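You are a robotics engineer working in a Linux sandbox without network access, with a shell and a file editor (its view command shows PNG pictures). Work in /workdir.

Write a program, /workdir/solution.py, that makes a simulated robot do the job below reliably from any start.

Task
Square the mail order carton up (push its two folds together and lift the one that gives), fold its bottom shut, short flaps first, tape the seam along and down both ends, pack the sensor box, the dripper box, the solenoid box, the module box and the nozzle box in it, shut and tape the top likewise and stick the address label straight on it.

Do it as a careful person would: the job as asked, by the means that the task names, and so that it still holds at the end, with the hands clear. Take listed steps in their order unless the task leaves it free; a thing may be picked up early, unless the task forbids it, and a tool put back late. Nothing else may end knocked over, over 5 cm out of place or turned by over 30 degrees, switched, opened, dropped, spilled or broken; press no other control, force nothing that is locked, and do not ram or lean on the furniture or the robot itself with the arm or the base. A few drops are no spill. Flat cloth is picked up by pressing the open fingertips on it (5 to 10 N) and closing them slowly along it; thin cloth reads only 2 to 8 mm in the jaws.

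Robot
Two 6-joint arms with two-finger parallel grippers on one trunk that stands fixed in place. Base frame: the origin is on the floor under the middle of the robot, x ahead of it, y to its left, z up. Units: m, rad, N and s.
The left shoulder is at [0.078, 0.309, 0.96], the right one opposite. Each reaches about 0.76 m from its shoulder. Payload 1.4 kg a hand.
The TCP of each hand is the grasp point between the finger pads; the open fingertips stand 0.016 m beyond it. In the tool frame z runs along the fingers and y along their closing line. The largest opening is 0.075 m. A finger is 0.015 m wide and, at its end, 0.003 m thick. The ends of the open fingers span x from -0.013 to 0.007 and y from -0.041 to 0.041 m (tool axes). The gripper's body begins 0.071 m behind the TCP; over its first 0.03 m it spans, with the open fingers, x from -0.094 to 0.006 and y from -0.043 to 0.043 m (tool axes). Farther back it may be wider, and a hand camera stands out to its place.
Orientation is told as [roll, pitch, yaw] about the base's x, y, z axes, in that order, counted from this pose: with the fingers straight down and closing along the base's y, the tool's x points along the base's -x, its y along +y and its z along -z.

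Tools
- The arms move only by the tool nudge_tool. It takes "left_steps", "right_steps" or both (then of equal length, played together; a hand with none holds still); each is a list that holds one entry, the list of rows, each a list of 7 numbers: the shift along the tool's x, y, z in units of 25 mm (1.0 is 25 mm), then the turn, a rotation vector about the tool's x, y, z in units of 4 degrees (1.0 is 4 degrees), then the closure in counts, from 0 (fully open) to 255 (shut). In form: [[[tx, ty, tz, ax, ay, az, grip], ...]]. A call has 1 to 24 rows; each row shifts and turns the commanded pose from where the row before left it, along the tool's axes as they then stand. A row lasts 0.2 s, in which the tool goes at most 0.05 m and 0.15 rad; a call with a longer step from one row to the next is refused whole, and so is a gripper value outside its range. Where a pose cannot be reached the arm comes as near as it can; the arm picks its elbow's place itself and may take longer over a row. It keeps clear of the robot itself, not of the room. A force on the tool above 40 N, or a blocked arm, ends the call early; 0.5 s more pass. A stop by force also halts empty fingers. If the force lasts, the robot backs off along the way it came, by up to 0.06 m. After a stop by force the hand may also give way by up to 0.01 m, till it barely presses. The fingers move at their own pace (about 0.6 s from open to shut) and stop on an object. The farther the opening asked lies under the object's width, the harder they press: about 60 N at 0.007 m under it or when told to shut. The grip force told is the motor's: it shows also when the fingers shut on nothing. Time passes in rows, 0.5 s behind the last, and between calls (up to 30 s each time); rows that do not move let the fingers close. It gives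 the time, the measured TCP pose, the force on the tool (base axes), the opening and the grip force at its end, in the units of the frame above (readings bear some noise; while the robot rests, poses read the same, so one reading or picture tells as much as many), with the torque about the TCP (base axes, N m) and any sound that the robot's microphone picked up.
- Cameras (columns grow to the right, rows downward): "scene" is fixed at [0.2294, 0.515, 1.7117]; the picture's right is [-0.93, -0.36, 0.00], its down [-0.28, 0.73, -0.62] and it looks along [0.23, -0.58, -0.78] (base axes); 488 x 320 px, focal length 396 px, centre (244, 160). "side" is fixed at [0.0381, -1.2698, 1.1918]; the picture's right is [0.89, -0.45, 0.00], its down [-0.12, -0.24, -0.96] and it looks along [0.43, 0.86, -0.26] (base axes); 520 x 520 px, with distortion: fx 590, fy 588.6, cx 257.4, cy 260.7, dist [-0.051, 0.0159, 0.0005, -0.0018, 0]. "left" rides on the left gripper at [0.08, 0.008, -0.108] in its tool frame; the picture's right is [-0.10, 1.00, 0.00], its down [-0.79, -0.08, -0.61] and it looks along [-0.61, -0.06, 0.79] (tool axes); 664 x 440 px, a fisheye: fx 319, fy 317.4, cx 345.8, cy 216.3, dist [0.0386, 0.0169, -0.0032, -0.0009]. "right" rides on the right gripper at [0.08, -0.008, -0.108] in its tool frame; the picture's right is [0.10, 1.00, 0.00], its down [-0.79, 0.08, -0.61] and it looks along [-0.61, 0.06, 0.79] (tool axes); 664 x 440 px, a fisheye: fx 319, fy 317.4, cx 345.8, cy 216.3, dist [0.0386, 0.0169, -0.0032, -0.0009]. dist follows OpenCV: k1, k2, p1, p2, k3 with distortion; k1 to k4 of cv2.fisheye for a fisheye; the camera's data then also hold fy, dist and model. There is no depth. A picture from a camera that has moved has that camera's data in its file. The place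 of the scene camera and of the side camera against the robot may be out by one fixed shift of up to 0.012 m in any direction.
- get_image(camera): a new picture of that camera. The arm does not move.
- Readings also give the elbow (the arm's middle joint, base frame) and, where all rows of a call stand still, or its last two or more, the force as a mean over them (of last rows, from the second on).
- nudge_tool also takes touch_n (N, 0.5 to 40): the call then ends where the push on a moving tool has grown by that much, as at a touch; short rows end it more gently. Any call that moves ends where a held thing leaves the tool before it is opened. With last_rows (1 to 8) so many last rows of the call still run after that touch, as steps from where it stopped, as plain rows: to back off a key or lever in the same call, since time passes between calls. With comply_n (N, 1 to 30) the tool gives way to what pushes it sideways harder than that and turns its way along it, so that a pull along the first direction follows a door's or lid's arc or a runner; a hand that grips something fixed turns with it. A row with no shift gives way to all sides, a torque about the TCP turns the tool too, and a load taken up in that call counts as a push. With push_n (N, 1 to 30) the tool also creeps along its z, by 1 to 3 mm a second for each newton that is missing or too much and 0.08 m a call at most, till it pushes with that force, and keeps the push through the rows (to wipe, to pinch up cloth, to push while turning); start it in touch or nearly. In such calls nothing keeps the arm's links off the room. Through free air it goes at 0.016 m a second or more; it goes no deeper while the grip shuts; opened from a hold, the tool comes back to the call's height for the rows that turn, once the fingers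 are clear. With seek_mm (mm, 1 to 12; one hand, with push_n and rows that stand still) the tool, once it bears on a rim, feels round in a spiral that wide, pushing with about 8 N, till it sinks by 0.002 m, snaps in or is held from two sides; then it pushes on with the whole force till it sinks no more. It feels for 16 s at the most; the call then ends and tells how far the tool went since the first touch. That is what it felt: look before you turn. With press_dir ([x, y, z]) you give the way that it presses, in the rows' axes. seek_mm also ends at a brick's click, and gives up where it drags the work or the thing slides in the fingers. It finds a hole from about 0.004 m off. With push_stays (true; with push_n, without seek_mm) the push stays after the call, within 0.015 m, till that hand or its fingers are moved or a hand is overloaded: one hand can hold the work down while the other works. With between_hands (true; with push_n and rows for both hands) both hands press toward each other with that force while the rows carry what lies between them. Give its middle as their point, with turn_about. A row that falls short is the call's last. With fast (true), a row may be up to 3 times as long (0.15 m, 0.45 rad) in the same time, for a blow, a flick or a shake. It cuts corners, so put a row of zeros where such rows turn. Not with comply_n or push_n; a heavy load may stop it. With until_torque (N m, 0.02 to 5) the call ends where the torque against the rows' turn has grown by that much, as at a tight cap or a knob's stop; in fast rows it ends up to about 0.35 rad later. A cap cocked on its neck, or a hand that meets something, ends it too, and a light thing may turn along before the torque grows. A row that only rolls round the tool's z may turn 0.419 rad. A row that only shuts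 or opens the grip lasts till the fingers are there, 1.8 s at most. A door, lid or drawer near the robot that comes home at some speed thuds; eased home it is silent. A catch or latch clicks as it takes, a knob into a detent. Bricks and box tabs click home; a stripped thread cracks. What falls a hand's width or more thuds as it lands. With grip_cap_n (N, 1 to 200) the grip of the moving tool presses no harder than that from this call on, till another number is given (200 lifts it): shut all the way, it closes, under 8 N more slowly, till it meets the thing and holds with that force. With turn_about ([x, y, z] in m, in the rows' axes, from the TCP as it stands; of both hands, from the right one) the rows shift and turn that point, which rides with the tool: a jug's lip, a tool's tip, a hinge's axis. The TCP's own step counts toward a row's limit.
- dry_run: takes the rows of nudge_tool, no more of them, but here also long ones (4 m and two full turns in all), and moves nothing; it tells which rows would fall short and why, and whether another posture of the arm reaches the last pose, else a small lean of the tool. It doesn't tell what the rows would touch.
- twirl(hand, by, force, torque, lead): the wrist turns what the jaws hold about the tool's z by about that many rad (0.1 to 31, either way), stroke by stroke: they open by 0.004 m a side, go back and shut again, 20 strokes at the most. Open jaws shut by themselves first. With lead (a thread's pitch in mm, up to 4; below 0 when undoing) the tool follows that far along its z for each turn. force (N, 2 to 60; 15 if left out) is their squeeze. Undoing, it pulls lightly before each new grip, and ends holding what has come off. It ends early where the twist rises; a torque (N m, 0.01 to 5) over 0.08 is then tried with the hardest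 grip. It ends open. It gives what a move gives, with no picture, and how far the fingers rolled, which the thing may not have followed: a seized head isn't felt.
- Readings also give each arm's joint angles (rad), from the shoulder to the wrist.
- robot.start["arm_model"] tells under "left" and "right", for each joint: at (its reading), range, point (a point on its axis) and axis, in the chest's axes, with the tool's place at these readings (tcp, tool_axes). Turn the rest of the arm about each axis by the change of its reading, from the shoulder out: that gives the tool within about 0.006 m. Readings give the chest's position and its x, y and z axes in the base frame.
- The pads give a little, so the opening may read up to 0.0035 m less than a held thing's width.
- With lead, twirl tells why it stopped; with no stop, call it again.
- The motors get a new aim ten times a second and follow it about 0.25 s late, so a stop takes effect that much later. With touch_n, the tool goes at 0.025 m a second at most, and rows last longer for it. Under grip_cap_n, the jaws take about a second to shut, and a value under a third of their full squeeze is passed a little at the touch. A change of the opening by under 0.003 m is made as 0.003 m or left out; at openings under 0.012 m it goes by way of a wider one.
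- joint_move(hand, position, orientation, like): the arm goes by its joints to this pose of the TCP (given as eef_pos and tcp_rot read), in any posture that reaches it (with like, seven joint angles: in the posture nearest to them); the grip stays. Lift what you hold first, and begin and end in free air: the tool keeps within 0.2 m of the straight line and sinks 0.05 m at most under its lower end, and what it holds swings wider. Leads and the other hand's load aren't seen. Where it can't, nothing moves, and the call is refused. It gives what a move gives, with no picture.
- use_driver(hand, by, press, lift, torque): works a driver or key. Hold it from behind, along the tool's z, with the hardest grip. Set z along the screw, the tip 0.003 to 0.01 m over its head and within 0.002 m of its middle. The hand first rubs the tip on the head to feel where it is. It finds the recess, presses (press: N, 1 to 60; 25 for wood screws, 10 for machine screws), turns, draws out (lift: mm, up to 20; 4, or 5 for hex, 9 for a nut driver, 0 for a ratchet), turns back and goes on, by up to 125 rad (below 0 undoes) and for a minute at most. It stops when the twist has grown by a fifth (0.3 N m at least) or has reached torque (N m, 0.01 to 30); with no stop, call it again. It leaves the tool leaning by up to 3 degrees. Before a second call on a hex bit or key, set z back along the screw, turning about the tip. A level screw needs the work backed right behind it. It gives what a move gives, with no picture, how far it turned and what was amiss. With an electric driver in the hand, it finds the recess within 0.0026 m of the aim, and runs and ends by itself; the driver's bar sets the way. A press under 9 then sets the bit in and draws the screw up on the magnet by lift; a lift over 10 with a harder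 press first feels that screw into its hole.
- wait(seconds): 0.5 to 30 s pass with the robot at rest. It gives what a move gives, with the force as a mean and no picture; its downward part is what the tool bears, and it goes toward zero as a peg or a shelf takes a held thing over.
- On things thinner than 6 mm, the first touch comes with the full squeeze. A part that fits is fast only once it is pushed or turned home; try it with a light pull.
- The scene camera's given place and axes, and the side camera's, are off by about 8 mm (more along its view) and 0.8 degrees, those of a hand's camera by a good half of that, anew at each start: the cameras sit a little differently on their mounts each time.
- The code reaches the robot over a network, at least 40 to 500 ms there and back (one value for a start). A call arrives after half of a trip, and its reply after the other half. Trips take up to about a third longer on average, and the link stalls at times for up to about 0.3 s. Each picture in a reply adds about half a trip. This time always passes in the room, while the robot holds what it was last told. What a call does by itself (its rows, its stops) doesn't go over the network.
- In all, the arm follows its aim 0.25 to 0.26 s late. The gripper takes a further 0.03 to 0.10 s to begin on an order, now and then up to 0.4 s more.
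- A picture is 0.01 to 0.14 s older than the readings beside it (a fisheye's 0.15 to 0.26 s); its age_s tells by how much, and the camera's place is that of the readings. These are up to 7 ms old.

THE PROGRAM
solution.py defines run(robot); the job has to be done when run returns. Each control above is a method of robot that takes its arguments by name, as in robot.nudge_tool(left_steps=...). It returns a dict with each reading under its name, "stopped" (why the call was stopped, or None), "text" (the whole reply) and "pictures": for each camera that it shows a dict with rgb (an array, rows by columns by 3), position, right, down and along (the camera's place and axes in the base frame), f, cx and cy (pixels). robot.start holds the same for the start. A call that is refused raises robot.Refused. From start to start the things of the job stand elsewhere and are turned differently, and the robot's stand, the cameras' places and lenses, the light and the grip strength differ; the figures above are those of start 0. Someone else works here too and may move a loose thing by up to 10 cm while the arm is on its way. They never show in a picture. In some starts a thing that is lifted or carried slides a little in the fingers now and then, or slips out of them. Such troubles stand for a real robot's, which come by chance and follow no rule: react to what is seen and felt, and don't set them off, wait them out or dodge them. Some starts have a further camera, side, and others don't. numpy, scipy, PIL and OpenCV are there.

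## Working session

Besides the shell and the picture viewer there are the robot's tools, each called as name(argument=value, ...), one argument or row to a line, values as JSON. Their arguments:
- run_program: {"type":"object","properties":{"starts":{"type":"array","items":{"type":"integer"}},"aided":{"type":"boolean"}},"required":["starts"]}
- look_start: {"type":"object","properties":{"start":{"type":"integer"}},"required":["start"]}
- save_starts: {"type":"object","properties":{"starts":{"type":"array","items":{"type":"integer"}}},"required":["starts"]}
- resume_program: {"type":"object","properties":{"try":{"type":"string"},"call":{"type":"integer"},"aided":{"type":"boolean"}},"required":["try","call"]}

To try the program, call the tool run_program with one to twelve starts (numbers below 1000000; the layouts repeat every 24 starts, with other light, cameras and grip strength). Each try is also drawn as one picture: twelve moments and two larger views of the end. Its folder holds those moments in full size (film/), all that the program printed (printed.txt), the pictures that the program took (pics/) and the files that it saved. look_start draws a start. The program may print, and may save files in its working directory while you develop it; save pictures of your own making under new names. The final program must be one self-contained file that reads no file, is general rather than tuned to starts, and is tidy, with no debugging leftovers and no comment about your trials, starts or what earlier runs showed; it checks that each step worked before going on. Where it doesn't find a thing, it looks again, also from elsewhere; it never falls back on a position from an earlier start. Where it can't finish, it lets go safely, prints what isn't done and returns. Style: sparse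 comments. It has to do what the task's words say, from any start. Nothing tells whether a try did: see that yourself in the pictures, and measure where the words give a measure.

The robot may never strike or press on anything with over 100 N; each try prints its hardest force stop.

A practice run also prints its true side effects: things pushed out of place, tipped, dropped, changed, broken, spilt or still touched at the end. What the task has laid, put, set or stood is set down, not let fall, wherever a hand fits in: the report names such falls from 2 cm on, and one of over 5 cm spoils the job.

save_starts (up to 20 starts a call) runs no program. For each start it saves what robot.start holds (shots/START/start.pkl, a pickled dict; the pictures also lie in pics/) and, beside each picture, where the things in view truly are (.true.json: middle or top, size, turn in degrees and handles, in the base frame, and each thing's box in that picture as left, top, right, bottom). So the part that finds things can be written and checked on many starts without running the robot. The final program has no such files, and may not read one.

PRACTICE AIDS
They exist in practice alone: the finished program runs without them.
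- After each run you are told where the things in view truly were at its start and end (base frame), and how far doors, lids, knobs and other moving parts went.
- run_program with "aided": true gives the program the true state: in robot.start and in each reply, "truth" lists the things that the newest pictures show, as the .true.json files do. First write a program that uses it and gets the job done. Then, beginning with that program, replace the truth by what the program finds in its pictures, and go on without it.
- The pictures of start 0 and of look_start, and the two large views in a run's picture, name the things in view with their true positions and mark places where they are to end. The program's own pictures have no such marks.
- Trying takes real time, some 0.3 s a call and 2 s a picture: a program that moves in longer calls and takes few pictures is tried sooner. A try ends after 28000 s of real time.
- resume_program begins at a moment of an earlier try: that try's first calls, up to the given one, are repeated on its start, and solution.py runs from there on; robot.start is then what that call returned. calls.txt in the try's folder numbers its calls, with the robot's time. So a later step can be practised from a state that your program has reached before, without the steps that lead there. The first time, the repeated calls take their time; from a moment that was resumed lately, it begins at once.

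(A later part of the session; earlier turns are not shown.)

View /workdir/runs/090_start4/film.png

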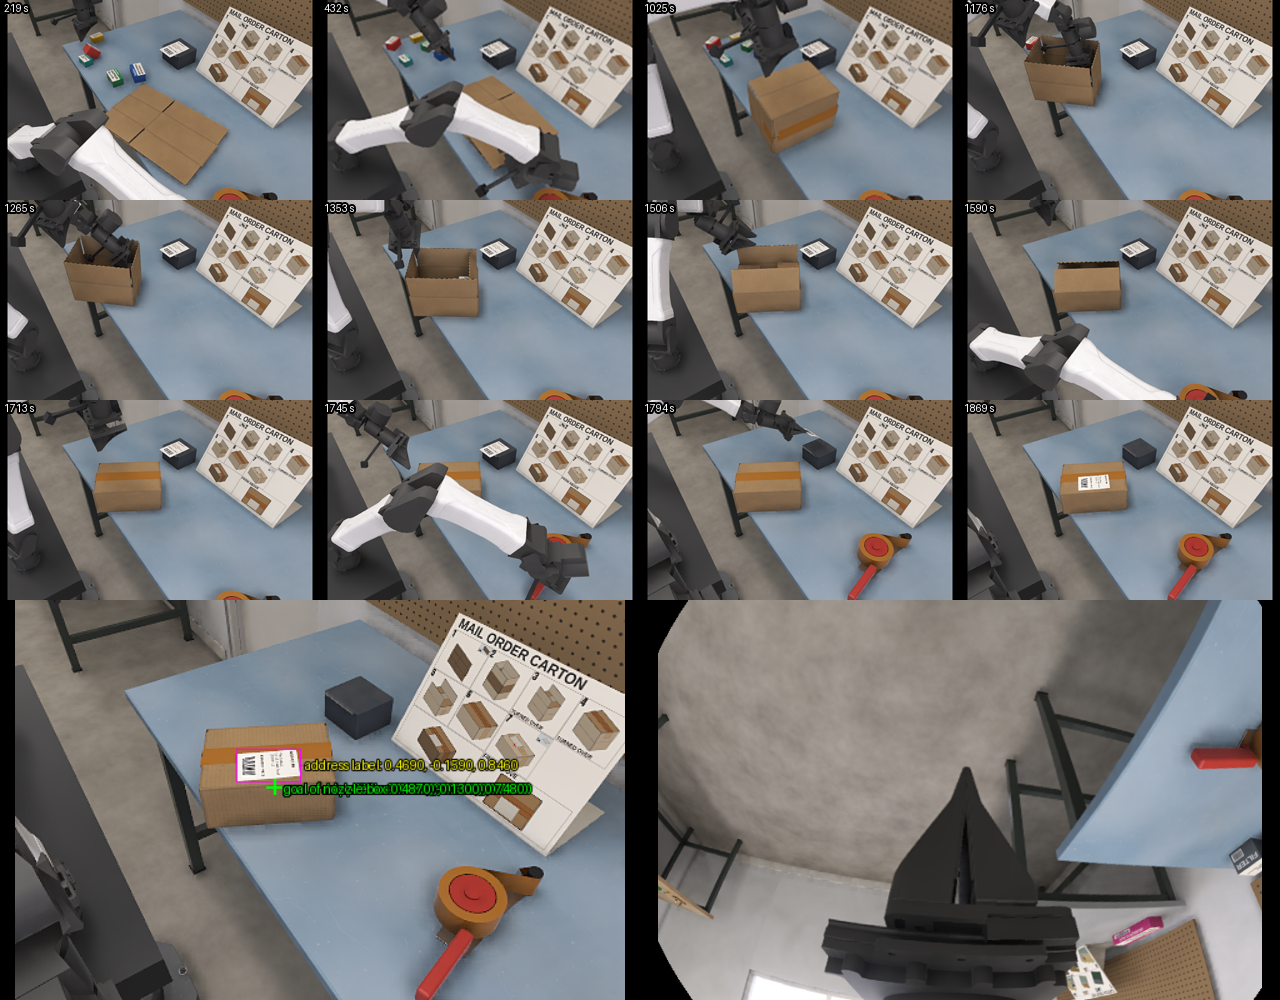

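```bash
cd /workdir && tail -3 solution.py
```

```text
def run(robot):
    guarded(Job(Link(robot)))
```

run_program(
  starts=[25,27,31,34,35,36,37,40,42,43,44,46],
  aided=true,
)

```text
start 25: the program ran to its end; ended at 412 s after 296 calls; force stops 0; side effects: none; picture: runs/091_start25/film.png
truly, at the start (base frame, m): mail order carton middle [0.48, -0.203, 0.742], turned -85.0 degrees; sensor box middle [0.508, 0.08, 0.76], turned 154.0 degrees; mail order carton inside top [0.435, -0.207, 0.828], turned -85.0 degrees; dripper box middle [0.369, 0.018, 0.757], turned 35.0 degrees; solenoid box middle [0.466, -0.02, 0.76], turned -9.0 degrees; module box middle [0.463, 0.249, 0.756], turned 141.0 degrees; nozzle box middle [0.623, 0.074, 0.755], turned 87.0 degrees; address label middle [0.678, -0.041, 0.815], turned -84.0 degrees; mail order carton front bottom flap middle [0.386, -0.211, 0.742], turned to 0.0 degrees (shut 90.0, open 0.0); mail order carton left bottom flap middle [0.387, -0.175, 0.749], turned to 0.0 degrees (shut 90.0, open 0.0); mail order carton left wall middle [0.477, -0.168, 0.749], turned to 2.0 degrees (shut 90.0, open 0.0); mail order carton back bottom flap middle [0.4, -0.38, 0.752], turned to 0.0 degrees (shut 90.0, open 0.0); mail order carton back wall middle [0.493, -0.373, 0.752], turned to 178.0 degrees (shut 90.0, open 0.0); mail order carton right bottom flap middle [0.406, -0.415, 0.745], turned to -0.0 degrees (shut 90.0, open 0.0); mail order carton right wall middle [0.496, -0.408, 0.745], turned to 2.0 degrees (shut 90.0, open 0.0); mail order carton left top flap middle [0.567, -0.161, 0.749], turned to 0.0 degrees (shut 90.0, open 0.0)
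truly, at the end (base frame, m): mail order carton middle [0.598, -0.208, 0.742], turned -113.0 degrees; sensor box middle [0.351, 0.321, 0.76], turned -175.0 degrees; mail order carton inside top [0.557, -0.19, 0.828], turned -113.0 degrees; dripper box middle [0.348, 0.224, 0.757], turned -166.0 degrees; solenoid box middle [0.597, 0.271, 0.76], turned 27.0 degrees; module box middle [0.463, 0.249, 0.756], turned 141.0 degrees; nozzle box middle [0.507, 0.345, 0.755], turned 156.0 degrees; address label middle [0.678, -0.041, 0.815], turned -84.0 degrees; mail order carton right bottom flap middle [0.434, -0.361, 0.745], turned to 0.6 degrees (shut 90.0, open 0.0); mail order carton back bottom flap middle [0.444, -0.327, 0.752], turned to -0.6 degrees (shut 90.0, open 0.0); mail order carton right wall middle [0.517, -0.396, 0.745], turned to 2.0 degrees (shut 90.0, open 0.0); mail order carton back wall middle [0.531, -0.364, 0.752], turned to 178.0 degrees (shut 90.0, open 0.0); red tape gun middle [0.493, -0.633, 0.769], turned 10.0 degrees; mail order carton right top flap middle [0.599, -0.432, 0.745], turned to 0.1 degrees (shut 90.0, open 0.0); mail order carton back top flap middle [0.617, -0.401, 0.752], turned to 0.0 degrees (shut 90.0, open 0.0); mail order carton front bottom flap middle [0.511, -0.171, 0.742], turned to 0.6 degrees (shut 90.0, open 0.0)
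truly, parts that move: mail order carton front bottom flap turns from 90 (shut) to 0 (open) degrees: 0 at the start, -1.6 to 0.6 on the way, 0.6 at the end; mail order carton left bottom flap turns from 90 (shut) to 0 (open) degrees: 0 at the start, -0.7 to 2.2 on the way, -0.7 at the end; mail order carton left wall turns from 90 (shut) to 0 (open) degrees: 2 at the start, 2 to 9.8 on the way, 2 at the end; mail order carton back bottom flap turns from 90 (shut) to 0 (open) degrees: 0 at the start, -1.8 to 0.4 on the way, -0.6 at the end; mail order carton back wall turns from 90 (shut) to 0 (open) degrees: 178 at the start, 170.2 to 178 on the way, 178 at the end; mail order carton right bottom flap turns from 90 (shut) to 0 (open) degrees: -0 at the start, -0.1 to 2.1 on the way, 0.6 at the end; mail order carton right wall turns from 90 (shut) to 0 (open) degrees: 2 at the start, 2 to 9.8 on the way, 2 at the end; mail order carton left top flap turns from 90 (shut) to 0 (open) degrees: 0 at the start, 0 to 0.2 on the way, 0.2 at the end

start 27: the program ran to its end; ended at 1905 s after 980 calls; force stops 0; side effects: none; picture: runs/091_start27/film.png
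truly, at the start (base frame, m): mail order carton middle [0.53, -0.245, 0.742], turned -90.0 degrees; sensor box middle [0.587, 0.0, 0.76], turned -88.0 degrees; mail order carton inside top [0.485, -0.245, 0.828], turned -90.0 degrees; dripper box middle [0.639, 0.126, 0.757], turned -41.0 degrees; solenoid box middle [0.43, 0.147, 0.76], turned -106.0 degrees; module box middle [0.412, -0.013, 0.756], turned 79.0 degrees; nozzle box middle [0.539, 0.147, 0.755], turned 47.0 degrees; address label middle [0.705, -0.005, 0.815], turned -90.0 degrees; mail order carton left bottom flap middle [0.44, -0.21, 0.749], turned to 0.0 degrees (shut 90.0, open 0.0); mail order carton front bottom flap middle [0.436, -0.245, 0.742], turned to 0.0 degrees (shut 90.0, open 0.0); mail order carton left wall middle [0.53, -0.21, 0.749], turned to 2.0 degrees (shut 90.0, open 0.0); mail order carton back bottom flap middle [0.436, -0.415, 0.752], turned to 0.0 degrees (shut 90.0, open 0.0); mail order carton right bottom flap middle [0.44, -0.45, 0.745], turned to -0.0 degrees (shut 90.0, open 0.0); mail order carton back wall middle [0.53, -0.415, 0.752], turned to 178.0 degrees (shut 90.0, open 0.0); mail order carton left top flap middle [0.62, -0.21, 0.749], turned to 0.0 degrees (shut 90.0, open 0.0); mail order carton front top flap middle [0.624, -0.245, 0.742], turned to 0.0 degrees (shut 90.0, open 0.0)
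truly, at the end (base frame, m): mail order carton middle [0.517, -0.065, 0.792], turned -32.0 degrees; sensor box middle [0.512, -0.202, 0.767], turned -32.0 degrees; mail order carton inside top [0.471, -0.139, 0.748], turned -32.0 degrees; dripper box middle [0.518, -0.204, 0.805], turned -31.0 degrees; solenoid box middle [0.562, -0.152, 0.799], turned 147.0 degrees; module box middle [0.564, -0.156, 0.763], turned 147.0 degrees; nozzle box middle [0.493, -0.115, 0.759], turned -32.0 degrees; address label middle [0.449, -0.168, 0.846], turned -120.0 degrees; mail order carton back wall middle [0.426, -0.213, 0.792], turned to 90.1 degrees (shut 90.0, open 0.0); mail order carton back top flap middle [0.448, -0.176, 0.843], turned to 90.2 degrees (shut 90.0, open 0.0); mail order carton left top flap middle [0.404, -0.098, 0.839], turned to 90.0 degrees (shut 90.0, open 0.0); mail order carton right top flap middle [0.538, -0.181, 0.839], turned to 89.9 degrees (shut 90.0, open 0.0); mail order carton back bottom flap middle [0.448, -0.176, 0.742], turned to 90.0 degrees (shut 90.0, open 0.0); mail order carton left wall middle [0.368, -0.075, 0.792], turned to 89.9 degrees (shut 90.0, open 0.0); mail order carton right wall middle [0.575, -0.203, 0.792], turned to 89.9 degrees (shut 90.0, open 0.0); mail order carton front top flap middle [0.494, -0.102, 0.843], turned to 90.2 degrees (shut 90.0, open 0.0)
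truly, parts that move: mail order carton left bottom flap turns from 90 (shut) to 0 (open) degrees: 0 at the start, 0 to 151.6 on the way, 89.7 at the end; mail order carton front bottom flap turns from 90 (shut) to 0 (open) degrees: 0 at the start, -4 to 90.3 on the way, 90 at the end; mail order carton left wall turns from 90 (shut) to 0 (open) degrees: 2 at the start, 2 to 92.5 on the way, 89.9 at the end; mail order carton back bottom flap turns from 90 (shut) to 0 (open) degrees: 0 at the start, -3.4 to 90.3 on the way, 90 at the end; mail order carton right bottom flap turns from 90 (shut) to 0 (open) degrees: -0 at the start, -2.9 to 143.5 on the way, 89.7 at the end; mail order carton back wall turns from 90 (shut) to 0 (open) degrees: 178 at the start, 45 to 178 on the way, 90.1 at the end; mail order carton left top flap turns from 90 (shut) to 0 (open) degrees: 0 at the start, 0 to 149.8 on the way, 90 at the end; mail order carton front top flap turns from 90 (shut) to 0 (open) degrees: 0 at the start, -0.5 to 90.3 on the way, 90.2 at the end

start 31: the program ran to its end; ended at 1746 s after 907 calls; force stops 0; side effects: none; picture: runs/091_start31/film.png
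truly, at the start (base frame, m): mail order carton middle [0.402, -0.117, 0.742], turned -75.0 degrees; sensor box middle [0.495, 0.292, 0.76], turned -174.0 degrees; mail order carton inside top [0.359, -0.129, 0.828], turned -75.0 degrees; dripper box middle [0.507, 0.105, 0.757], turned -145.0 degrees; solenoid box middle [0.408, 0.159, 0.76], turned -130.0 degrees; module box middle [0.315, 0.149, 0.756], turned 112.0 degrees; nozzle box middle [0.379, 0.294, 0.755], turned -18.0 degrees; address label middle [0.611, 0.147, 0.815], turned -79.0 degrees; mail order carton left bottom flap middle [0.306, -0.107, 0.749], turned to 0.0 degrees (shut 90.0, open 0.0); mail order carton front bottom flap middle [0.312, -0.142, 0.742], turned to 0.0 degrees (shut 90.0, open 0.0); mail order carton left wall middle [0.393, -0.083, 0.749], turned to 2.0 degrees (shut 90.0, open 0.0); mail order carton left top flap middle [0.48, -0.059, 0.749], turned to 0.0 degrees (shut 90.0, open 0.0); mail order carton front top flap middle [0.493, -0.092, 0.742], turned to 0.0 degrees (shut 90.0, open 0.0); mail order carton back bottom flap middle [0.357, -0.306, 0.752], turned to 0.0 degrees (shut 90.0, open 0.0); mail order carton back wall middle [0.447, -0.281, 0.752], turned to 178.0 degrees (shut 90.0, open 0.0); mail order carton right bottom flap middle [0.37, -0.338, 0.745], turned to -0.0 degrees (shut 90.0, open 0.0)
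truly, at the end (base frame, m): mail order carton middle [0.539, -0.096, 0.792], turned -30.0 degrees; sensor box middle [0.539, -0.23, 0.767], turned 147.0 degrees; mail order carton inside top [0.496, -0.171, 0.748], turned -30.0 degrees; dripper box middle [0.54, -0.231, 0.805], turned 149.0 degrees; solenoid box middle [0.58, -0.175, 0.799], turned 147.0 degrees; module box middle [0.591, -0.182, 0.763], turned 148.0 degrees; nozzle box middle [0.519, -0.142, 0.76], turned -28.0 degrees; address label middle [0.477, -0.207, 0.846], turned -122.0 degrees; mail order carton back wall middle [0.449, -0.245, 0.792], turned to 88.7 degrees (shut 90.0, open 0.0); red tape gun middle [0.517, -0.475, 0.769], turned 11.0 degrees; mail order carton back top flap middle [0.471, -0.207, 0.843], turned to 90.1 degrees (shut 90.0, open 0.0); mail order carton left top flap middle [0.425, -0.132, 0.837], turned to 92.8 degrees (shut 90.0, open 0.0); mail order carton back bottom flap middle [0.471, -0.207, 0.742], turned to 90.0 degrees (shut 90.0, open 0.0); mail order carton right top flap middle [0.563, -0.208, 0.839], turned to 89.8 degrees (shut 90.0, open 0.0); mail order carton left wall middle [0.388, -0.11, 0.792], turned to 91.3 degrees (shut 90.0, open 0.0); mail order carton front top flap middle [0.517, -0.133, 0.843], turned to 89.9 degrees (shut 90.0, open 0.0)
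truly, parts that move: mail order carton left bottom flap turns from 90 (shut) to 0 (open) degrees: 0 at the start, 0 to 151.7 on the way, 89.7 at the end; mail order carton front bottom flap turns from 90 (shut) to 0 (open) degrees: 0 at the start, -0.6 to 90.3 on the way, 90 at the end; mail order carton left wall turns from 90 (shut) to 0 (open) degrees: 2 at the start, 2 to 94.5 on the way, 91.3 at the end; mail order carton left top flap turns from 90 (shut) to 0 (open) degrees: 0 at the start, 0 to 154.8 on the way, 92.8 at the end; mail order carton front top flap turns from 90 (shut) to 0 (open) degrees: 0 at the start, -0.5 to 90.3 on the way, 89.9 at the end; mail order carton back bottom flap turns from 90 (shut) to 0 (open) degrees: 0 at the start, -2.6 to 90.3 on the way, 90 at the end; mail order carton back wall turns from 90 (shut) to 0 (open) degrees: 178 at the start, 45 to 178 on the way, 88.7 at the end; mail order carton right bottom flap turns from 90 (shut) to 0 (open) degrees: -0 at the start, -0.1 to 146.1 on the way, 89.7 at the end

start 34: the program ran to its end; ended at 1861 s after 1026 calls; force stops 0; side effects: none; picture: runs/091_start34/film.png
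truly, at the start (base frame, m): mail order carton middle [0.526, -0.219, 0.742], turned -82.0 degrees; sensor box middle [0.499, 0.104, 0.76], turned 153.0 degrees; mail order carton inside top [0.481, -0.225, 0.828], turned -82.0 degrees; dripper box middle [0.456, -0.008, 0.757], turned -29.0 degrees; solenoid box middle [0.35, 0.16, 0.76], turned -77.0 degrees; module box middle [0.475, 0.235, 0.756], turned -54.0 degrees; nozzle box middle [0.35, 0.066, 0.755], turned -151.0 degrees; address label middle [0.614, 0.084, 0.815], turned -100.0 degrees; mail order carton left bottom flap middle [0.431, -0.197, 0.749], turned to 0.0 degrees (shut 90.0, open 0.0); mail order carton front bottom flap middle [0.433, -0.233, 0.742], turned to 0.0 degrees (shut 90.0, open 0.0); mail order carton left wall middle [0.52, -0.184, 0.749], turned to 2.0 degrees (shut 90.0, open 0.0); mail order carton back bottom flap middle [0.457, -0.401, 0.752], turned to 0.0 degrees (shut 90.0, open 0.0); mail order carton right bottom flap middle [0.466, -0.435, 0.745], turned to -0.0 degrees (shut 90.0, open 0.0); mail order carton left top flap middle [0.609, -0.171, 0.749], turned to 0.0 degrees (shut 90.0, open 0.0); mail order carton back wall middle [0.55, -0.387, 0.752], turned to 178.0 degrees (shut 90.0, open 0.0); mail order carton front top flap middle [0.618, -0.205, 0.742], turned to 0.0 degrees (shut 90.0, open 0.0)
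truly, at the end (base frame, m): mail order carton middle [0.512, -0.069, 0.792], turned -27.0 degrees; sensor box middle [0.518, -0.205, 0.767], turned 152.0 degrees; mail order carton inside top [0.472, -0.147, 0.748], turned -27.0 degrees; dripper box middle [0.519, -0.205, 0.805], turned -27.0 degrees; solenoid box middle [0.564, -0.155, 0.799], turned -29.0 degrees; module box middle [0.566, -0.157, 0.763], turned -28.0 degrees; nozzle box middle [0.485, -0.117, 0.758], turned -26.0 degrees; address label middle [0.459, -0.173, 0.846], turned -115.0 degrees
truly, parts that move: mail order carton left bottom flap turns from 90 (shut) to 0 (open) degrees: 0 at the start, -0.6 to 150.8 on the way, 89.7 at the end; mail order carton front bottom flap turns from 90 (shut) to 0 (open) degrees: 0 at the start, -3.9 to 90.3 on the way, 90 at the end; mail order carton left wall turns from 90 (shut) to 0 (open) degrees: 2 at the start, 2 to 135 on the way, 90.4 at the end; mail order carton back bottom flap turns from 90 (shut) to 0 (open) degrees: 0 at the start, -3 to 90.3 on the way, 90 at the end; mail order carton right bottom flap turns from 90 (shut) to 0 (open) degrees: -0 at the start, -1.7 to 144.4 on the way, 89.7 at the end; mail order carton left top flap turns from 90 (shut) to 0 (open) degrees: 0 at the start, 0 to 150.7 on the way, 90.1 at the end; mail order carton back wall turns from 90 (shut) to 0 (open) degrees: 178 at the start, 45 to 178 on the way, 89.6 at the end; mail order carton front top flap turns from 90 (shut) to 0 (open) degrees: 0 at the start, -0.5 to 90.3 on the way, 89.6 at the end

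start 35: the program ran to its end; ended at 1839 s after 926 calls; force stops 0; side effects: none; picture: runs/091_start35/film.png
truly, at the start (base frame, m): mail order carton middle [0.459, -0.104, 0.742], turned -93.0 degrees; sensor box middle [0.457, 0.218, 0.76], turned 141.0 degrees; mail order carton inside top [0.415, -0.102, 0.828], turned -93.0 degrees; dripper box middle [0.479, 0.103, 0.757], turned -106.0 degrees; solenoid box middle [0.421, 0.32, 0.76], turned -122.0 degrees; module box middle [0.375, 0.075, 0.756], turned 104.0 degrees; nozzle box middle [0.56, 0.21, 0.755], turned -112.0 degrees; address label middle [0.671, 0.084, 0.815], turned -81.0 degrees; mail order carton front bottom flap middle [0.366, -0.1, 0.742], turned to 0.0 degrees (shut 90.0, open 0.0); mail order carton left bottom flap middle [0.371, -0.065, 0.749], turned to 0.0 degrees (shut 90.0, open 0.0); mail order carton back bottom flap middle [0.358, -0.27, 0.752], turned to 0.0 degrees (shut 90.0, open 0.0); mail order carton left wall middle [0.461, -0.069, 0.749], turned to 2.0 degrees (shut 90.0, open 0.0); mail order carton right bottom flap middle [0.36, -0.305, 0.745], turned to -0.0 degrees (shut 90.0, open 0.0); mail order carton back wall middle [0.452, -0.274, 0.752], turned to 178.0 degrees (shut 90.0, open 0.0); mail order carton right wall middle [0.45, -0.309, 0.745], turned to 2.0 degrees (shut 90.0, open 0.0); mail order carton left top flap middle [0.551, -0.073, 0.749], turned to 0.0 degrees (shut 90.0, open 0.0)
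truly, at the end (base frame, m): mail order carton middle [0.543, -0.096, 0.792], turned -30.0 degrees; sensor box middle [0.542, -0.23, 0.767], turned 147.0 degrees; mail order carton inside top [0.499, -0.17, 0.748], turned -30.0 degrees; dripper box middle [0.549, -0.234, 0.805], turned 147.0 degrees; solenoid box middle [0.586, -0.181, 0.799], turned 147.0 degrees; module box middle [0.592, -0.185, 0.763], turned 147.0 degrees; nozzle box middle [0.519, -0.145, 0.759], turned 149.0 degrees; address label middle [0.476, -0.202, 0.845], turned -119.0 degrees; mail order carton back wall middle [0.452, -0.244, 0.792], turned to 88.9 degrees (shut 90.0, open 0.0); mail order carton back top flap middle [0.474, -0.206, 0.843], turned to 90.2 degrees (shut 90.0, open 0.0); red tape gun middle [0.56, -0.497, 0.769], turned -12.0 degrees; mail order carton left top flap middle [0.429, -0.131, 0.835], turned to 95.9 degrees (shut 90.0, open 0.0); mail order carton back bottom flap middle [0.474, -0.206, 0.742], turned to 90.0 degrees (shut 90.0, open 0.0); mail order carton right top flap middle [0.566, -0.209, 0.839], turned to 89.9 degrees (shut 90.0, open 0.0); mail order carton left wall middle [0.392, -0.108, 0.792], turned to 91.1 degrees (shut 90.0, open 0.0); mail order carton front top flap middle [0.521, -0.133, 0.843], turned to 90.2 degrees (shut 90.0, open 0.0)
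truly, parts that move: mail order carton front bottom flap turns from 90 (shut) to 0 (open) degrees: 0 at the start, -2 to 90.3 on the way, 90 at the end; mail order carton left bottom flap turns from 90 (shut) to 0 (open) degrees: 0 at the start, 0 to 150.6 on the way, 89.7 at the end; mail order carton back bottom flap turns from 90 (shut) to 0 (open) degrees: 0 at the start, -2.5 to 90.3 on the way, 90 at the end; mail order carton left wall turns from 90 (shut) to 0 (open) degrees: 2 at the start, 2 to 135 on the way, 91.1 at the end; mail order carton right bottom flap turns from 90 (shut) to 0 (open) degrees: -0 at the start, -0.1 to 143.3 on the way, 89.7 at the end; mail order carton back wall turns from 90 (shut) to 0 (open) degrees: 178 at the start, 45 to 178 on the way, 88.9 at the end; mail order carton right wall turns from 90 (shut) to 0 (open) degrees: 2 at the start, 2 to 135 on the way, 91.1 at the end; mail order carton left top flap turns from 90 (shut) to 0 (open) degrees: 0 at the start, 0 to 159.9 on the way, 95.9 at the end

start 36: the program ran to its end; ended at 1967 s after 1072 calls; force stops 0; side effects: none; picture: runs/091_start36/film.png
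truly, at the start (base frame, m): mail order carton middle [0.473, -0.06, 0.742], turned -77.0 degrees; sensor box middle [0.603, 0.275, 0.76], turned 82.0 degrees; mail order carton inside top [0.43, -0.071, 0.828], turned -77.0 degrees; dripper box middle [0.364, 0.375, 0.757], turned -4.0 degrees; solenoid box middle [0.399, 0.249, 0.76], turned 49.0 degrees; module box middle [0.4, 0.145, 0.756], turned -112.0 degrees; nozzle box middle [0.315, 0.138, 0.755], turned -149.0 degrees; address label middle [0.643, 0.14, 0.815], turned -84.0 degrees; mail order carton left bottom flap middle [0.378, -0.047, 0.749], turned to 0.0 degrees (shut 90.0, open 0.0); mail order carton front bottom flap middle [0.382, -0.082, 0.742], turned to 0.0 degrees (shut 90.0, open 0.0); mail order carton left wall middle [0.465, -0.026, 0.749], turned to 2.0 degrees (shut 90.0, open 0.0); mail order carton back bottom flap middle [0.421, -0.247, 0.752], turned to 0.0 degrees (shut 90.0, open 0.0); mail order carton left top flap middle [0.553, -0.006, 0.749], turned to 0.0 degrees (shut 90.0, open 0.0); mail order carton right bottom flap middle [0.433, -0.281, 0.745], turned to -0.0 degrees (shut 90.0, open 0.0); mail order carton front top flap middle [0.565, -0.039, 0.742], turned to 0.0 degrees (shut 90.0, open 0.0); mail order carton back wall middle [0.512, -0.226, 0.752], turned to 178.0 degrees (shut 90.0, open 0.0)
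truly, at the end (base frame, m): mail order carton middle [0.514, -0.068, 0.792], turned -31.0 degrees; sensor box middle [0.518, -0.203, 0.767], turned -33.0 degrees; mail order carton inside top [0.47, -0.143, 0.748], turned -31.0 degrees; dripper box middle [0.517, -0.206, 0.805], turned -33.0 degrees; solenoid box middle [0.56, -0.155, 0.799], turned -33.0 degrees; module box middle [0.564, -0.157, 0.763], turned 147.0 degrees; nozzle box middle [0.495, -0.114, 0.76], turned 149.0 degrees; address label middle [0.45, -0.176, 0.845], turned -121.0 degrees
truly, parts that move: mail order carton left bottom flap turns from 90 (shut) to 0 (open) degrees: 0 at the start, 0 to 151 on the way, 89.7 at the end; mail order carton front bottom flap turns from 90 (shut) to 0 (open) degrees: 0 at the start, -3.4 to 90.3 on the way, 90 at the end; mail order carton left wall turns from 90 (shut) to 0 (open) degrees: 2 at the start, 2 to 135 on the way, 90.7 at the end; mail order carton back bottom flap turns from 90 (shut) to 0 (open) degrees: 0 at the start, -7.5 to 90.3 on the way, 90 at the end; mail order carton left top flap turns from 90 (shut) to 0 (open) degrees: 0 at the start, 0 to 162.2 on the way, 97.2 at the end; mail order carton right bottom flap turns from 90 (shut) to 0 (open) degrees: -0 at the start, -0.1 to 147.5 on the way, 89.7 at the end; mail order carton front top flap turns from 90 (shut) to 0 (open) degrees: 0 at the start, -0.6 to 90.3 on the way, 90.2 at the end; mail order carton back wall turns from 90 (shut) to 0 (open) degrees: 178 at the start, 45 to 178 on the way, 89.3 at the end

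start 37: the program ran to its end; ended at 1858 s after 937 calls; force stops 0; side effects: none; picture: runs/091_start37/film.png
truly, at the start (base frame, m): mail order carton middle [0.48, -0.095, 0.742], turned -90.0 degrees; sensor box middle [0.545, 0.253, 0.76], turned 107.0 degrees; mail order carton inside top [0.435, -0.095, 0.828], turned -90.0 degrees; dripper box middle [0.439, 0.09, 0.757], turned -76.0 degrees; solenoid box middle [0.46, 0.197, 0.76], turned 72.0 degrees; module box middle [0.549, 0.071, 0.756], turned -20.0 degrees; nozzle box middle [0.397, 0.309, 0.755], turned -73.0 degrees; address label middle [0.655, 0.145, 0.815], turned -90.0 degrees; mail order carton left bottom flap middle [0.39, -0.06, 0.749], turned to 0.0 degrees (shut 90.0, open 0.0); mail order carton front bottom flap middle [0.386, -0.095, 0.742], turned to 0.0 degrees (shut 90.0, open 0.0); mail order carton back bottom flap middle [0.386, -0.265, 0.752], turned to 0.0 degrees (shut 90.0, open 0.0); mail order carton left wall middle [0.48, -0.06, 0.749], turned to 2.0 degrees (shut 90.0, open 0.0); mail order carton right bottom flap middle [0.39, -0.3, 0.745], turned to -0.0 degrees (shut 90.0, open 0.0); mail order carton back wall middle [0.48, -0.265, 0.752], turned to 178.0 degrees (shut 90.0, open 0.0); mail order carton right wall middle [0.48, -0.3, 0.745], turned to 2.0 degrees (shut 90.0, open 0.0); mail order carton left top flap middle [0.57, -0.06, 0.749], turned to 0.0 degrees (shut 90.0, open 0.0)
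truly, at the end (base frame, m): mail order carton middle [0.421, -0.209, 0.792], turned 149.0 degrees; sensor box middle [0.511, -0.201, 0.767], turned 148.0 degrees; mail order carton inside top [0.466, -0.135, 0.748], turned 149.0 degrees; dripper box middle [0.512, -0.195, 0.805], turned -31.0 degrees; solenoid box middle [0.555, -0.148, 0.799], turned 147.0 degrees; module box middle [0.561, -0.153, 0.763], turned -31.0 degrees; nozzle box middle [0.489, -0.108, 0.758], turned 149.0 degrees; address label middle [0.45, -0.161, 0.845], turned -121.0 degrees; red tape gun middle [0.509, -0.515, 0.769], turned 10.0 degrees; mail order carton front top flap middle [0.443, -0.172, 0.843], turned to 90.1 degrees (shut 90.0, open 0.0)
truly, parts that move: mail order carton left bottom flap turns from 90 (shut) to 0 (open) degrees: 0 at the start, 0 to 145.3 on the way, 89.7 at the end; mail order carton front bottom flap turns from 90 (shut) to 0 (open) degrees: 0 at the start, -6.7 to 90.3 on the way, 90 at the end; mail order carton back bottom flap turns from 90 (shut) to 0 (open) degrees: 0 at the start, -12.7 to 90.3 on the way, 90 at the end; mail order carton left wall turns from 90 (shut) to 0 (open) degrees: 2 at the start, 2 to 93.2 on the way, 89.9 at the end; mail order carton right bottom flap turns from 90 (shut) to 0 (open) degrees: -0 at the start, -1.1 to 151 on the way, 89.7 at the end; mail order carton back wall turns from 90 (shut) to 0 (open) degrees: 178 at the start, 45 to 178 on the way, 90.1 at the end; mail order carton right wall turns from 90 (shut) to 0 (open) degrees: 2 at the start, 2 to 135 on the way, 89.9 at the end; mail order carton left top flap turns from 90 (shut) to 0 (open) degrees: 0 at the start, 0 to 94.7 on the way, 89.9 at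 the end

start 40: the program ran to its end; ended at 1881 s after 907 calls; force stops 0; side effects: none; picture: runs/091_start40/film.png
truly, at the start (base frame, m): mail order carton middle [0.48, -0.045, 0.742], turned -90.0 degrees; sensor box middle [0.536, 0.272, 0.76], turned -73.0 degrees; mail order carton inside top [0.435, -0.045, 0.828], turned -90.0 degrees; dripper box middle [0.669, 0.073, 0.757], turned -47.0 degrees; solenoid box middle [0.408, 0.206, 0.76], turned -150.0 degrees; module box middle [0.475, 0.117, 0.756], turned 7.0 degrees; nozzle box middle [0.451, 0.353, 0.755], turned 1.0 degrees; address label middle [0.655, 0.195, 0.815], turned -90.0 degrees; mail order carton front bottom flap middle [0.386, -0.045, 0.742], turned to 0.0 degrees (shut 90.0, open 0.0); mail order carton left bottom flap middle [0.39, -0.01, 0.749], turned to 0.0 degrees (shut 90.0, open 0.0); mail order carton back bottom flap middle [0.386, -0.215, 0.752], turned to 0.0 degrees (shut 90.0, open 0.0); mail order carton right bottom flap middle [0.39, -0.25, 0.745], turned to -0.0 degrees (shut 90.0, open 0.0); mail order carton left wall middle [0.48, -0.01, 0.749], turned to 2.0 degrees (shut 90.0, open 0.0); mail order carton back wall middle [0.48, -0.215, 0.752], turned to 178.0 degrees (shut 90.0, open 0.0); mail order carton left top flap middle [0.57, -0.01, 0.749], turned to 0.0 degrees (shut 90.0, open 0.0); mail order carton front top flap middle [0.574, -0.045, 0.742], turned to 0.0 degrees (shut 90.0, open 0.0)
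truly, at the end (base frame, m): mail order carton middle [0.527, -0.075, 0.792], turned -32.0 degrees; sensor box middle [0.523, -0.214, 0.767], turned -34.0 degrees; mail order carton inside top [0.481, -0.148, 0.748], turned -32.0 degrees; dripper box middle [0.525, -0.209, 0.805], turned -33.0 degrees; solenoid box middle [0.567, -0.159, 0.799], turned 148.0 degrees; module box middle [0.573, -0.167, 0.763], turned -34.0 degrees; nozzle box middle [0.502, -0.125, 0.758], turned -32.0 degrees; address label middle [0.463, -0.18, 0.846], turned -122.0 degrees; red tape gun middle [0.508, -0.463, 0.769], turned 11.0 degrees; mail order carton back wall middle [0.434, -0.221, 0.792], turned to 89.9 degrees (shut 90.0, open 0.0); mail order carton back top flap middle [0.457, -0.185, 0.843], turned to 90.1 degrees (shut 90.0, open 0.0); mail order carton back bottom flap middle [0.457, -0.185, 0.742], turned to 90.0 degrees (shut 90.0, open 0.0); mail order carton left top flap middle [0.414, -0.106, 0.835], turned to 95.8 degrees (shut 90.0, open 0.0); mail order carton right top flap middle [0.548, -0.19, 0.839], turned to 90.0 degrees (shut 90.0, open 0.0)
truly, parts that move: mail order carton front bottom flap turns from 90 (shut) to 0 (open) degrees: 0 at the start, -3.1 to 90.3 on the way, 90 at the end; mail order carton left bottom flap turns from 90 (shut) to 0 (open) degrees: 0 at the start, -9.6 to 151 on the way, 89.7 at the end; mail order carton back bottom flap turns from 90 (shut) to 0 (open) degrees: 0 at the start, -2.6 to 90.3 on the way, 90 at the end; mail order carton right bottom flap turns from 90 (shut) to 0 (open) degrees: -0 at the start, -0.1 to 144.9 on the way, 89.7 at the end; mail order carton left wall turns from 90 (shut) to 0 (open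) degrees: 2 at the start, 2 to 135 on the way, 90.1 at the end; mail order carton back wall turns from 90 (shut) to 0 (open) degrees: 178 at the start, 45 to 178 on the way, 89.9 at the end; mail order carton left top flap turns from 90 (shut) to 0 (open) degrees: 0 at the start, 0 to 159.1 on the way, 95.8 at the end; mail order carton front top flap turns from 90 (shut) to 0 (open) degrees: 0 at the start, -1.6 to 90.3 on the way, 90.2 at the end

start 42: the program ran to its end; ended at 1629 s after 901 calls; force stops 0; side effects: none; picture: runs/091_start42/film.png
truly, at the start (base frame, m): mail order carton middle [0.47, -0.139, 0.742], turned -77.0 degrees; sensor box middle [0.545, 0.096, 0.76], turned 113.0 degrees; mail order carton inside top [0.427, -0.15, 0.828], turned -77.0 degrees; dripper box middle [0.435, 0.074, 0.757], turned -86.0 degrees; solenoid box middle [0.42, 0.277, 0.76], turned -65.0 degrees; module box middle [0.389, 0.173, 0.756], turned -164.0 degrees; nozzle box middle [0.558, 0.22, 0.755], turned 19.0 degrees; address label middle [0.684, 0.197, 0.815], turned -114.0 degrees; mail order carton left bottom flap middle [0.375, -0.126, 0.749], turned to 0.0 degrees (shut 90.0, open 0.0); mail order carton front bottom flap middle [0.379, -0.161, 0.742], turned to 0.0 degrees (shut 90.0, open 0.0); mail order carton left wall middle [0.462, -0.105, 0.749], turned to 2.0 degrees (shut 90.0, open 0.0); mail order carton back bottom flap middle [0.418, -0.326, 0.752], turned to 0.0 degrees (shut 90.0, open 0.0); mail order carton left top flap middle [0.55, -0.085, 0.749], turned to 0.0 degrees (shut 90.0, open 0.0); mail order carton front top flap middle [0.562, -0.118, 0.742], turned to 0.0 degrees (shut 90.0,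 open 0.0); mail order carton back wall middle [0.509, -0.305, 0.752], turned to 178.0 degrees (shut 90.0, open 0.0); mail order carton right bottom flap middle [0.429, -0.36, 0.745], turned to -0.0 degrees (shut 90.0, open 0.0)
truly, at the end (base frame, m): mail order carton middle [0.509, -0.07, 0.792], turned -31.0 degrees; sensor box middle [0.51, -0.21, 0.767], turned 149.0 degrees; mail order carton inside top [0.465, -0.144, 0.748], turned -31.0 degrees; dripper box middle [0.513, -0.209, 0.805], turned -31.0 degrees; solenoid box middle [0.554, -0.156, 0.799], turned -32.0 degrees; module box middle [0.558, -0.162, 0.763], turned 148.0 degrees; nozzle box middle [0.486, -0.12, 0.759], turned -30.0 degrees; address label middle [0.449, -0.179, 0.845], turned -121.0 degrees; mail order carton back wall middle [0.42, -0.219, 0.792], turned to 89.9 degrees (shut 90.0, open 0.0)
truly, parts that move: mail order carton left bottom flap turns from 90 (shut) to 0 (open) degrees: 0 at the start, 0 to 147.6 on the way, 89.7 at the end; mail order carton front bottom flap turns from 90 (shut) to 0 (open) degrees: 0 at the start, -3 to 90.3 on the way, 90 at the end; mail order carton left wall turns from 90 (shut) to 0 (open) degrees: 2 at the start, 2 to 95.8 on the way, 90.1 at the end; mail order carton back bottom flap turns from 90 (shut) to 0 (open) degrees: 0 at the start, -2.5 to 90.3 on the way, 90 at the end; mail order carton left top flap turns from 90 (shut) to 0 (open) degrees: 0 at the start, -0.1 to 153.3 on the way, 92.2 at the end; mail order carton front top flap turns from 90 (shut) to 0 (open) degrees: 0 at the start, -0.9 to 90.3 on the way, 90.2 at the end; mail order carton back wall turns from 90 (shut) to 0 (open) degrees: 178 at the start,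 45 to 178 on the way, 89.9 at the end; mail order carton right bottom flap turns from 90 (shut) to 0 (open) degrees: -0 at the start, -0.1 to 143.9 on the way, 89.7 at the end

start 43: the program ran to its end; ended at 1676 s after 948 calls; force stops 0; side effects: none; picture: runs/091_start43/film.png
truly, at the start (base frame, m): mail order carton middle [0.413, -0.217, 0.742], turned -93.0 degrees; sensor box middle [0.492, 0.099, 0.76], turned 93.0 degrees; mail order carton inside top [0.368, -0.215, 0.828], turned -93.0 degrees; dripper box middle [0.392, 0.008, 0.757], turned -41.0 degrees; solenoid box middle [0.289, 0.132, 0.76], turned 84.0 degrees; module box middle [0.296, 0.054, 0.756], turned -22.0 degrees; nozzle box middle [0.405, 0.176, 0.755], turned -32.0 degrees; address label middle [0.605, 0.045, 0.815], turned -90.0 degrees; mail order carton left bottom flap middle [0.325, -0.178, 0.749], turned to 0.0 degrees (shut 90.0, open 0.0); mail order carton front bottom flap middle [0.319, -0.212, 0.742], turned to 0.0 degrees (shut 90.0, open 0.0); mail order carton left wall middle [0.415, -0.182, 0.749], turned to 2.0 degrees (shut 90.0, open 0.0); mail order carton back bottom flap middle [0.31, -0.382, 0.752], turned to 0.0 degrees (shut 90.0, open 0.0); mail order carton back wall middle [0.404, -0.387, 0.752], turned to 178.0 degrees (shut 90.0, open 0.0); mail order carton left top flap middle [0.504, -0.187, 0.749], turned to 0.0 degrees (shut 90.0, open 0.0); mail order carton front top flap middle [0.507, -0.222, 0.742], turned to 0.0 degrees (shut 90.0, open 0.0); mail order carton right bottom flap middle [0.313, -0.417, 0.745], turned to -0.0 degrees (shut 90.0, open 0.0)
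truly, at the end (base frame, m): mail order carton middle [0.525, -0.07, 0.792], turned -32.0 degrees; sensor box middle [0.522, -0.204, 0.767], turned -33.0 degrees; mail order carton inside top [0.48, -0.144, 0.748], turned -32.0 degrees; dripper box middle [0.519, -0.205, 0.805], turned -35.0 degrees; solenoid box middle [0.566, -0.152, 0.799], turned 148.0 degrees; module box middle [0.571, -0.158, 0.763], turned -32.0 degrees; nozzle box middle [0.497, -0.119, 0.759], turned -31.0 degrees; address label middle [0.463, -0.175, 0.845], turned -122.0 degrees; red tape gun middle [0.465, -0.617, 0.769], turned 11.0 degrees
truly, parts that move: mail order carton left bottom flap turns from 90 (shut) to 0 (open) degrees: 0 at the start, 0 to 151.3 on the way, 89.7 at the end; mail order carton front bottom flap turns from 90 (shut) to 0 (open) degrees: 0 at the start, -2.1 to 90.3 on the way, 90 at the end; mail order carton left wall turns from 90 (shut) to 0 (open) degrees: 2 at the start, 2 to 135 on the way, 90.3 at the end; mail order carton back bottom flap turns from 90 (shut) to 0 (open) degrees: 0 at the start, -2.5 to 90.3 on the way, 90 at the end; mail order carton back wall turns from 90 (shut) to 0 (open) degrees: 178 at the start, 45 to 178 on the way, 89.7 at the end; mail order carton left top flap turns from 90 (shut) to 0 (open) degrees: 0 at the start, 0 to 158.7 on the way, 95.1 at the end; mail order carton front top flap turns from 90 (shut) to 0 (open) degrees: 0 at the start, -0.8 to 90.3 on the way, 90.2 at the end; mail order carton right bottom flap turns from 90 (shut) to 0 (open) degrees: -0 at the start, -0.1 to 144.4 on the way, 89.7 at the end

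start 44: the program ran to its end; ended at 2208 s after 976 calls; force stops 0; side effects: none; picture: runs/091_start44/film.png
truly, at the start (base frame, m): mail order carton middle [0.485, -0.218, 0.742], turned -89.0 degrees; sensor box middle [0.668, 0.179, 0.76], turned -156.0 degrees; mail order carton inside top [0.441, -0.219, 0.828], turned -89.0 degrees; dripper box middle [0.503, -0.02, 0.757], turned -173.0 degrees; solenoid box middle [0.513, 0.19, 0.76], turned 114.0 degrees; module box middle [0.615, 0.036, 0.756], turned -59.0 degrees; nozzle box middle [0.468, 0.082, 0.755], turned -12.0 degrees; address label middle [0.737, 0.06, 0.815], turned -94.0 degrees; mail order carton left bottom flap middle [0.394, -0.185, 0.749], turned to 0.0 degrees (shut 90.0, open 0.0); mail order carton front bottom flap middle [0.391, -0.22, 0.742], turned to 0.0 degrees (shut 90.0, open 0.0); mail order carton left wall middle [0.484, -0.182, 0.749], turned to 2.0 degrees (shut 90.0, open 0.0); mail order carton back bottom flap middle [0.396, -0.39, 0.752], turned to 0.0 degrees (shut 90.0, open 0.0); mail order carton right bottom flap middle [0.4, -0.425, 0.745], turned to -0.0 degrees (shut 90.0, open 0.0); mail order carton back wall middle [0.489, -0.387, 0.752], turned to 178.0 degrees (shut 90.0, open 0.0); mail order carton left top flap middle [0.574, -0.18, 0.749], turned to 0.0 degrees (shut 90.0, open 0.0); mail order carton front top flap middle [0.579, -0.215, 0.742], turned to 0.0 degrees (shut 90.0, open 0.0)
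truly, at the end (base frame, m): mail order carton middle [0.506, -0.068, 0.792], turned -32.0 degrees; sensor box middle [0.503, -0.203, 0.767], turned 146.0 degrees; mail order carton inside top [0.46, -0.141, 0.748], turned -32.0 degrees; dripper box middle [0.505, -0.205, 0.805], turned 147.0 degrees; solenoid box middle [0.546, -0.155, 0.799], turned 147.0 degrees; module box middle [0.552, -0.161, 0.763], turned -34.0 degrees; nozzle box middle [0.477, -0.115, 0.759], turned 149.0 degrees; address label middle [0.439, -0.172, 0.845], turned -122.0 degrees; mail order carton back wall middle [0.411, -0.213, 0.792], turned to 89.4 degrees (shut 90.0, open 0.0); mail order carton back top flap middle [0.435, -0.177, 0.843], turned to 90.2 degrees (shut 90.0, open 0.0); mail order carton right top flap middle [0.525, -0.182, 0.839], turned to 89.9 degrees (shut 90.0, open 0.0); mail order carton back bottom flap middle [0.435, -0.177, 0.742], turned to 90.0 degrees (shut 90.0, open 0.0); mail order carton left top flap middle [0.392, -0.099, 0.839], turned to 89.9 degrees (shut 90.0, open 0.0); mail order carton right wall middle [0.562, -0.206, 0.792], turned to 90.6 degrees (shut 90.0, open 0.0); mail order carton front top flap middle [0.483, -0.104, 0.843], turned to 90.2 degrees (shut 90.0, open 0.0); mail order carton left wall middle [0.356, -0.075, 0.792], turned to 90.6 degrees (shut 90.0, open 0.0)
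truly, parts that move: mail order carton left bottom flap turns from 90 (shut) to 0 (open) degrees: 0 at the start, 0 to 148.4 on the way, 89.7 at the end; mail order carton front bottom flap turns from 90 (shut) to 0 (open) degrees: 0 at the start, -3 to 90.3 on the way, 90 at the end; mail order carton left wall turns from 90 (shut) to 0 (open) degrees: 2 at the start, 2 to 135 on the way, 90.6 at the end; mail order carton back bottom flap turns from 90 (shut) to 0 (open) degrees: 0 at the start, -2.8 to 90.3 on the way, 90 at the end; mail order carton right bottom flap turns from 90 (shut) to 0 (open) degrees: -0 at the start, -0.1 to 143.9 on the way, 89.7 at the end; mail order carton back wall turns from 90 (shut) to 0 (open) degrees: 178 at the start, 45 to 178 on the way, 89.4 at the end; mail order carton left top flap turns from 90 (shut) to 0 (open) degrees: 0 at the start, 0 to 146.9 on the way, 89.9 at the end; mail order carton front top flap turns from 90 (shut) to 0 (open) degrees: 0 at the start, -0.6 to 90.3 on the way, 90.2 at the end

start 46: the program ran to its end; ended at 904 s after 624 calls; force stops 0; side effects: none; picture: runs/091_start46/film.png
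truly, at the start (base frame, m): mail order carton middle [0.497, -0.266, 0.742], turned -83.0 degrees; sensor box middle [0.388, 0.049, 0.76], turned -180.0 degrees; mail order carton inside top [0.452, -0.272, 0.828], turned -83.0 degrees; dripper box middle [0.478, 0.036, 0.757], turned 78.0 degrees; solenoid box middle [0.473, 0.162, 0.76], turned 76.0 degrees; module box middle [0.538, -0.092, 0.756], turned -154.0 degrees; nozzle box middle [0.407, -0.071, 0.755], turned 1.0 degrees; address label middle [0.705, -0.073, 0.815], turned -68.0 degrees; mail order carton left bottom flap middle [0.403, -0.243, 0.749], turned to 0.0 degrees (shut 90.0, open 0.0); mail order carton front bottom flap middle [0.404, -0.278, 0.742], turned to 0.0 degrees (shut 90.0, open 0.0); mail order carton left wall middle [0.492, -0.231, 0.749], turned to 2.0 degrees (shut 90.0, open 0.0); mail order carton back bottom flap middle [0.425, -0.447, 0.752], turned to 0.0 degrees (shut 90.0, open 0.0); mail order carton right bottom flap middle [0.433, -0.481, 0.745], turned to -0.0 degrees (shut 90.0, open 0.0); mail order carton left top flap middle [0.581, -0.22, 0.749], turned to 0.0 degrees (shut 90.0, open 0.0); mail order carton back wall middle [0.518, -0.435, 0.752], turned to 178.0 degrees (shut 90.0, open 0.0); mail order carton front top flap middle [0.59, -0.254, 0.742], turned to 0.0 degrees (shut 90.0, open 0.0)
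truly, at the end (base frame, m): sensor box middle [0.339, 0.3, 0.76], turned 152.0 degrees; mail order carton inside top [0.508, -0.02, 0.85], turned -118.0 degrees; dripper box middle [0.34, 0.181, 0.757], turned -173.0 degrees; solenoid box middle [0.472, 0.165, 0.76], turned 75.0 degrees; module box middle [0.587, 0.172, 0.756], turned -42.0 degrees; nozzle box middle [0.565, 0.302, 0.755], turned -27.0 degrees; address label middle [0.745, -0.067, 0.815], turned -91.0 degrees; mail order carton right bottom flap middle [0.372, -0.169, 0.752], turned to -0.4 degrees (shut 90.0, open 0.0); mail order carton right wall middle [0.451, -0.212, 0.747], turned to 5.1 degrees (shut 90.0, open 0.0); mail order carton back bottom flap middle [0.385, -0.138, 0.767], turned to 0.1 degrees (shut 90.0, open 0.0); mail order carton back wall middle [0.468, -0.182, 0.762], turned to 174.9 degrees (shut 90.0, open 0.0); mail order carton right top flap middle [0.531, -0.254, 0.744], turned to 1.5 degrees (shut 90.0, open 0.0); mail order carton back top flap middle [0.551, -0.226, 0.759], turned to -1.2 degrees (shut 90.0, open 0.0); red tape gun middle [0.568, -0.687, 0.769], turned -13.0 degrees
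truly, parts that move: mail order carton left bottom flap turns from 90 (shut) to 0 (open) degrees: 0 at the start, -1.2 to 3.4 on the way, -1.2 at the end; mail order carton front bottom flap turns from 90 (shut) to 0 (open) degrees: 0 at the start, -2.5 to 1.7 on the way, 1.7 at the end; mail order carton left wall turns from 90 (shut) to 0 (open) degrees: 2 at the start, 2 to 19.1 on the way, 5.1 at the end; mail order carton back bottom flap turns from 90 (shut) to 0 (open) degrees: 0 at the start, -2.6 to 0.4 on the way, 0.1 at the end; mail order carton right bottom flap turns from 90 (shut) to 0 (open) degrees: -0 at the start, -0.4 to 3.5 on the way, -0.4 at the end; mail order carton left top flap turns from 90 (shut) to 0 (open) degrees: 0 at the start, -0.6 to 0 on the way, -0.6 at the end; mail order carton back wall turns from 90 (shut) to 0 (open) degrees: 178 at the start, 160.9 to 178 on the way, 174.9 at the end; mail order carton front top flap turns from 90 (shut) to 0 (open) degrees: 0 at the start, 0 to 1.1 on the way, 1.1 at the end
```

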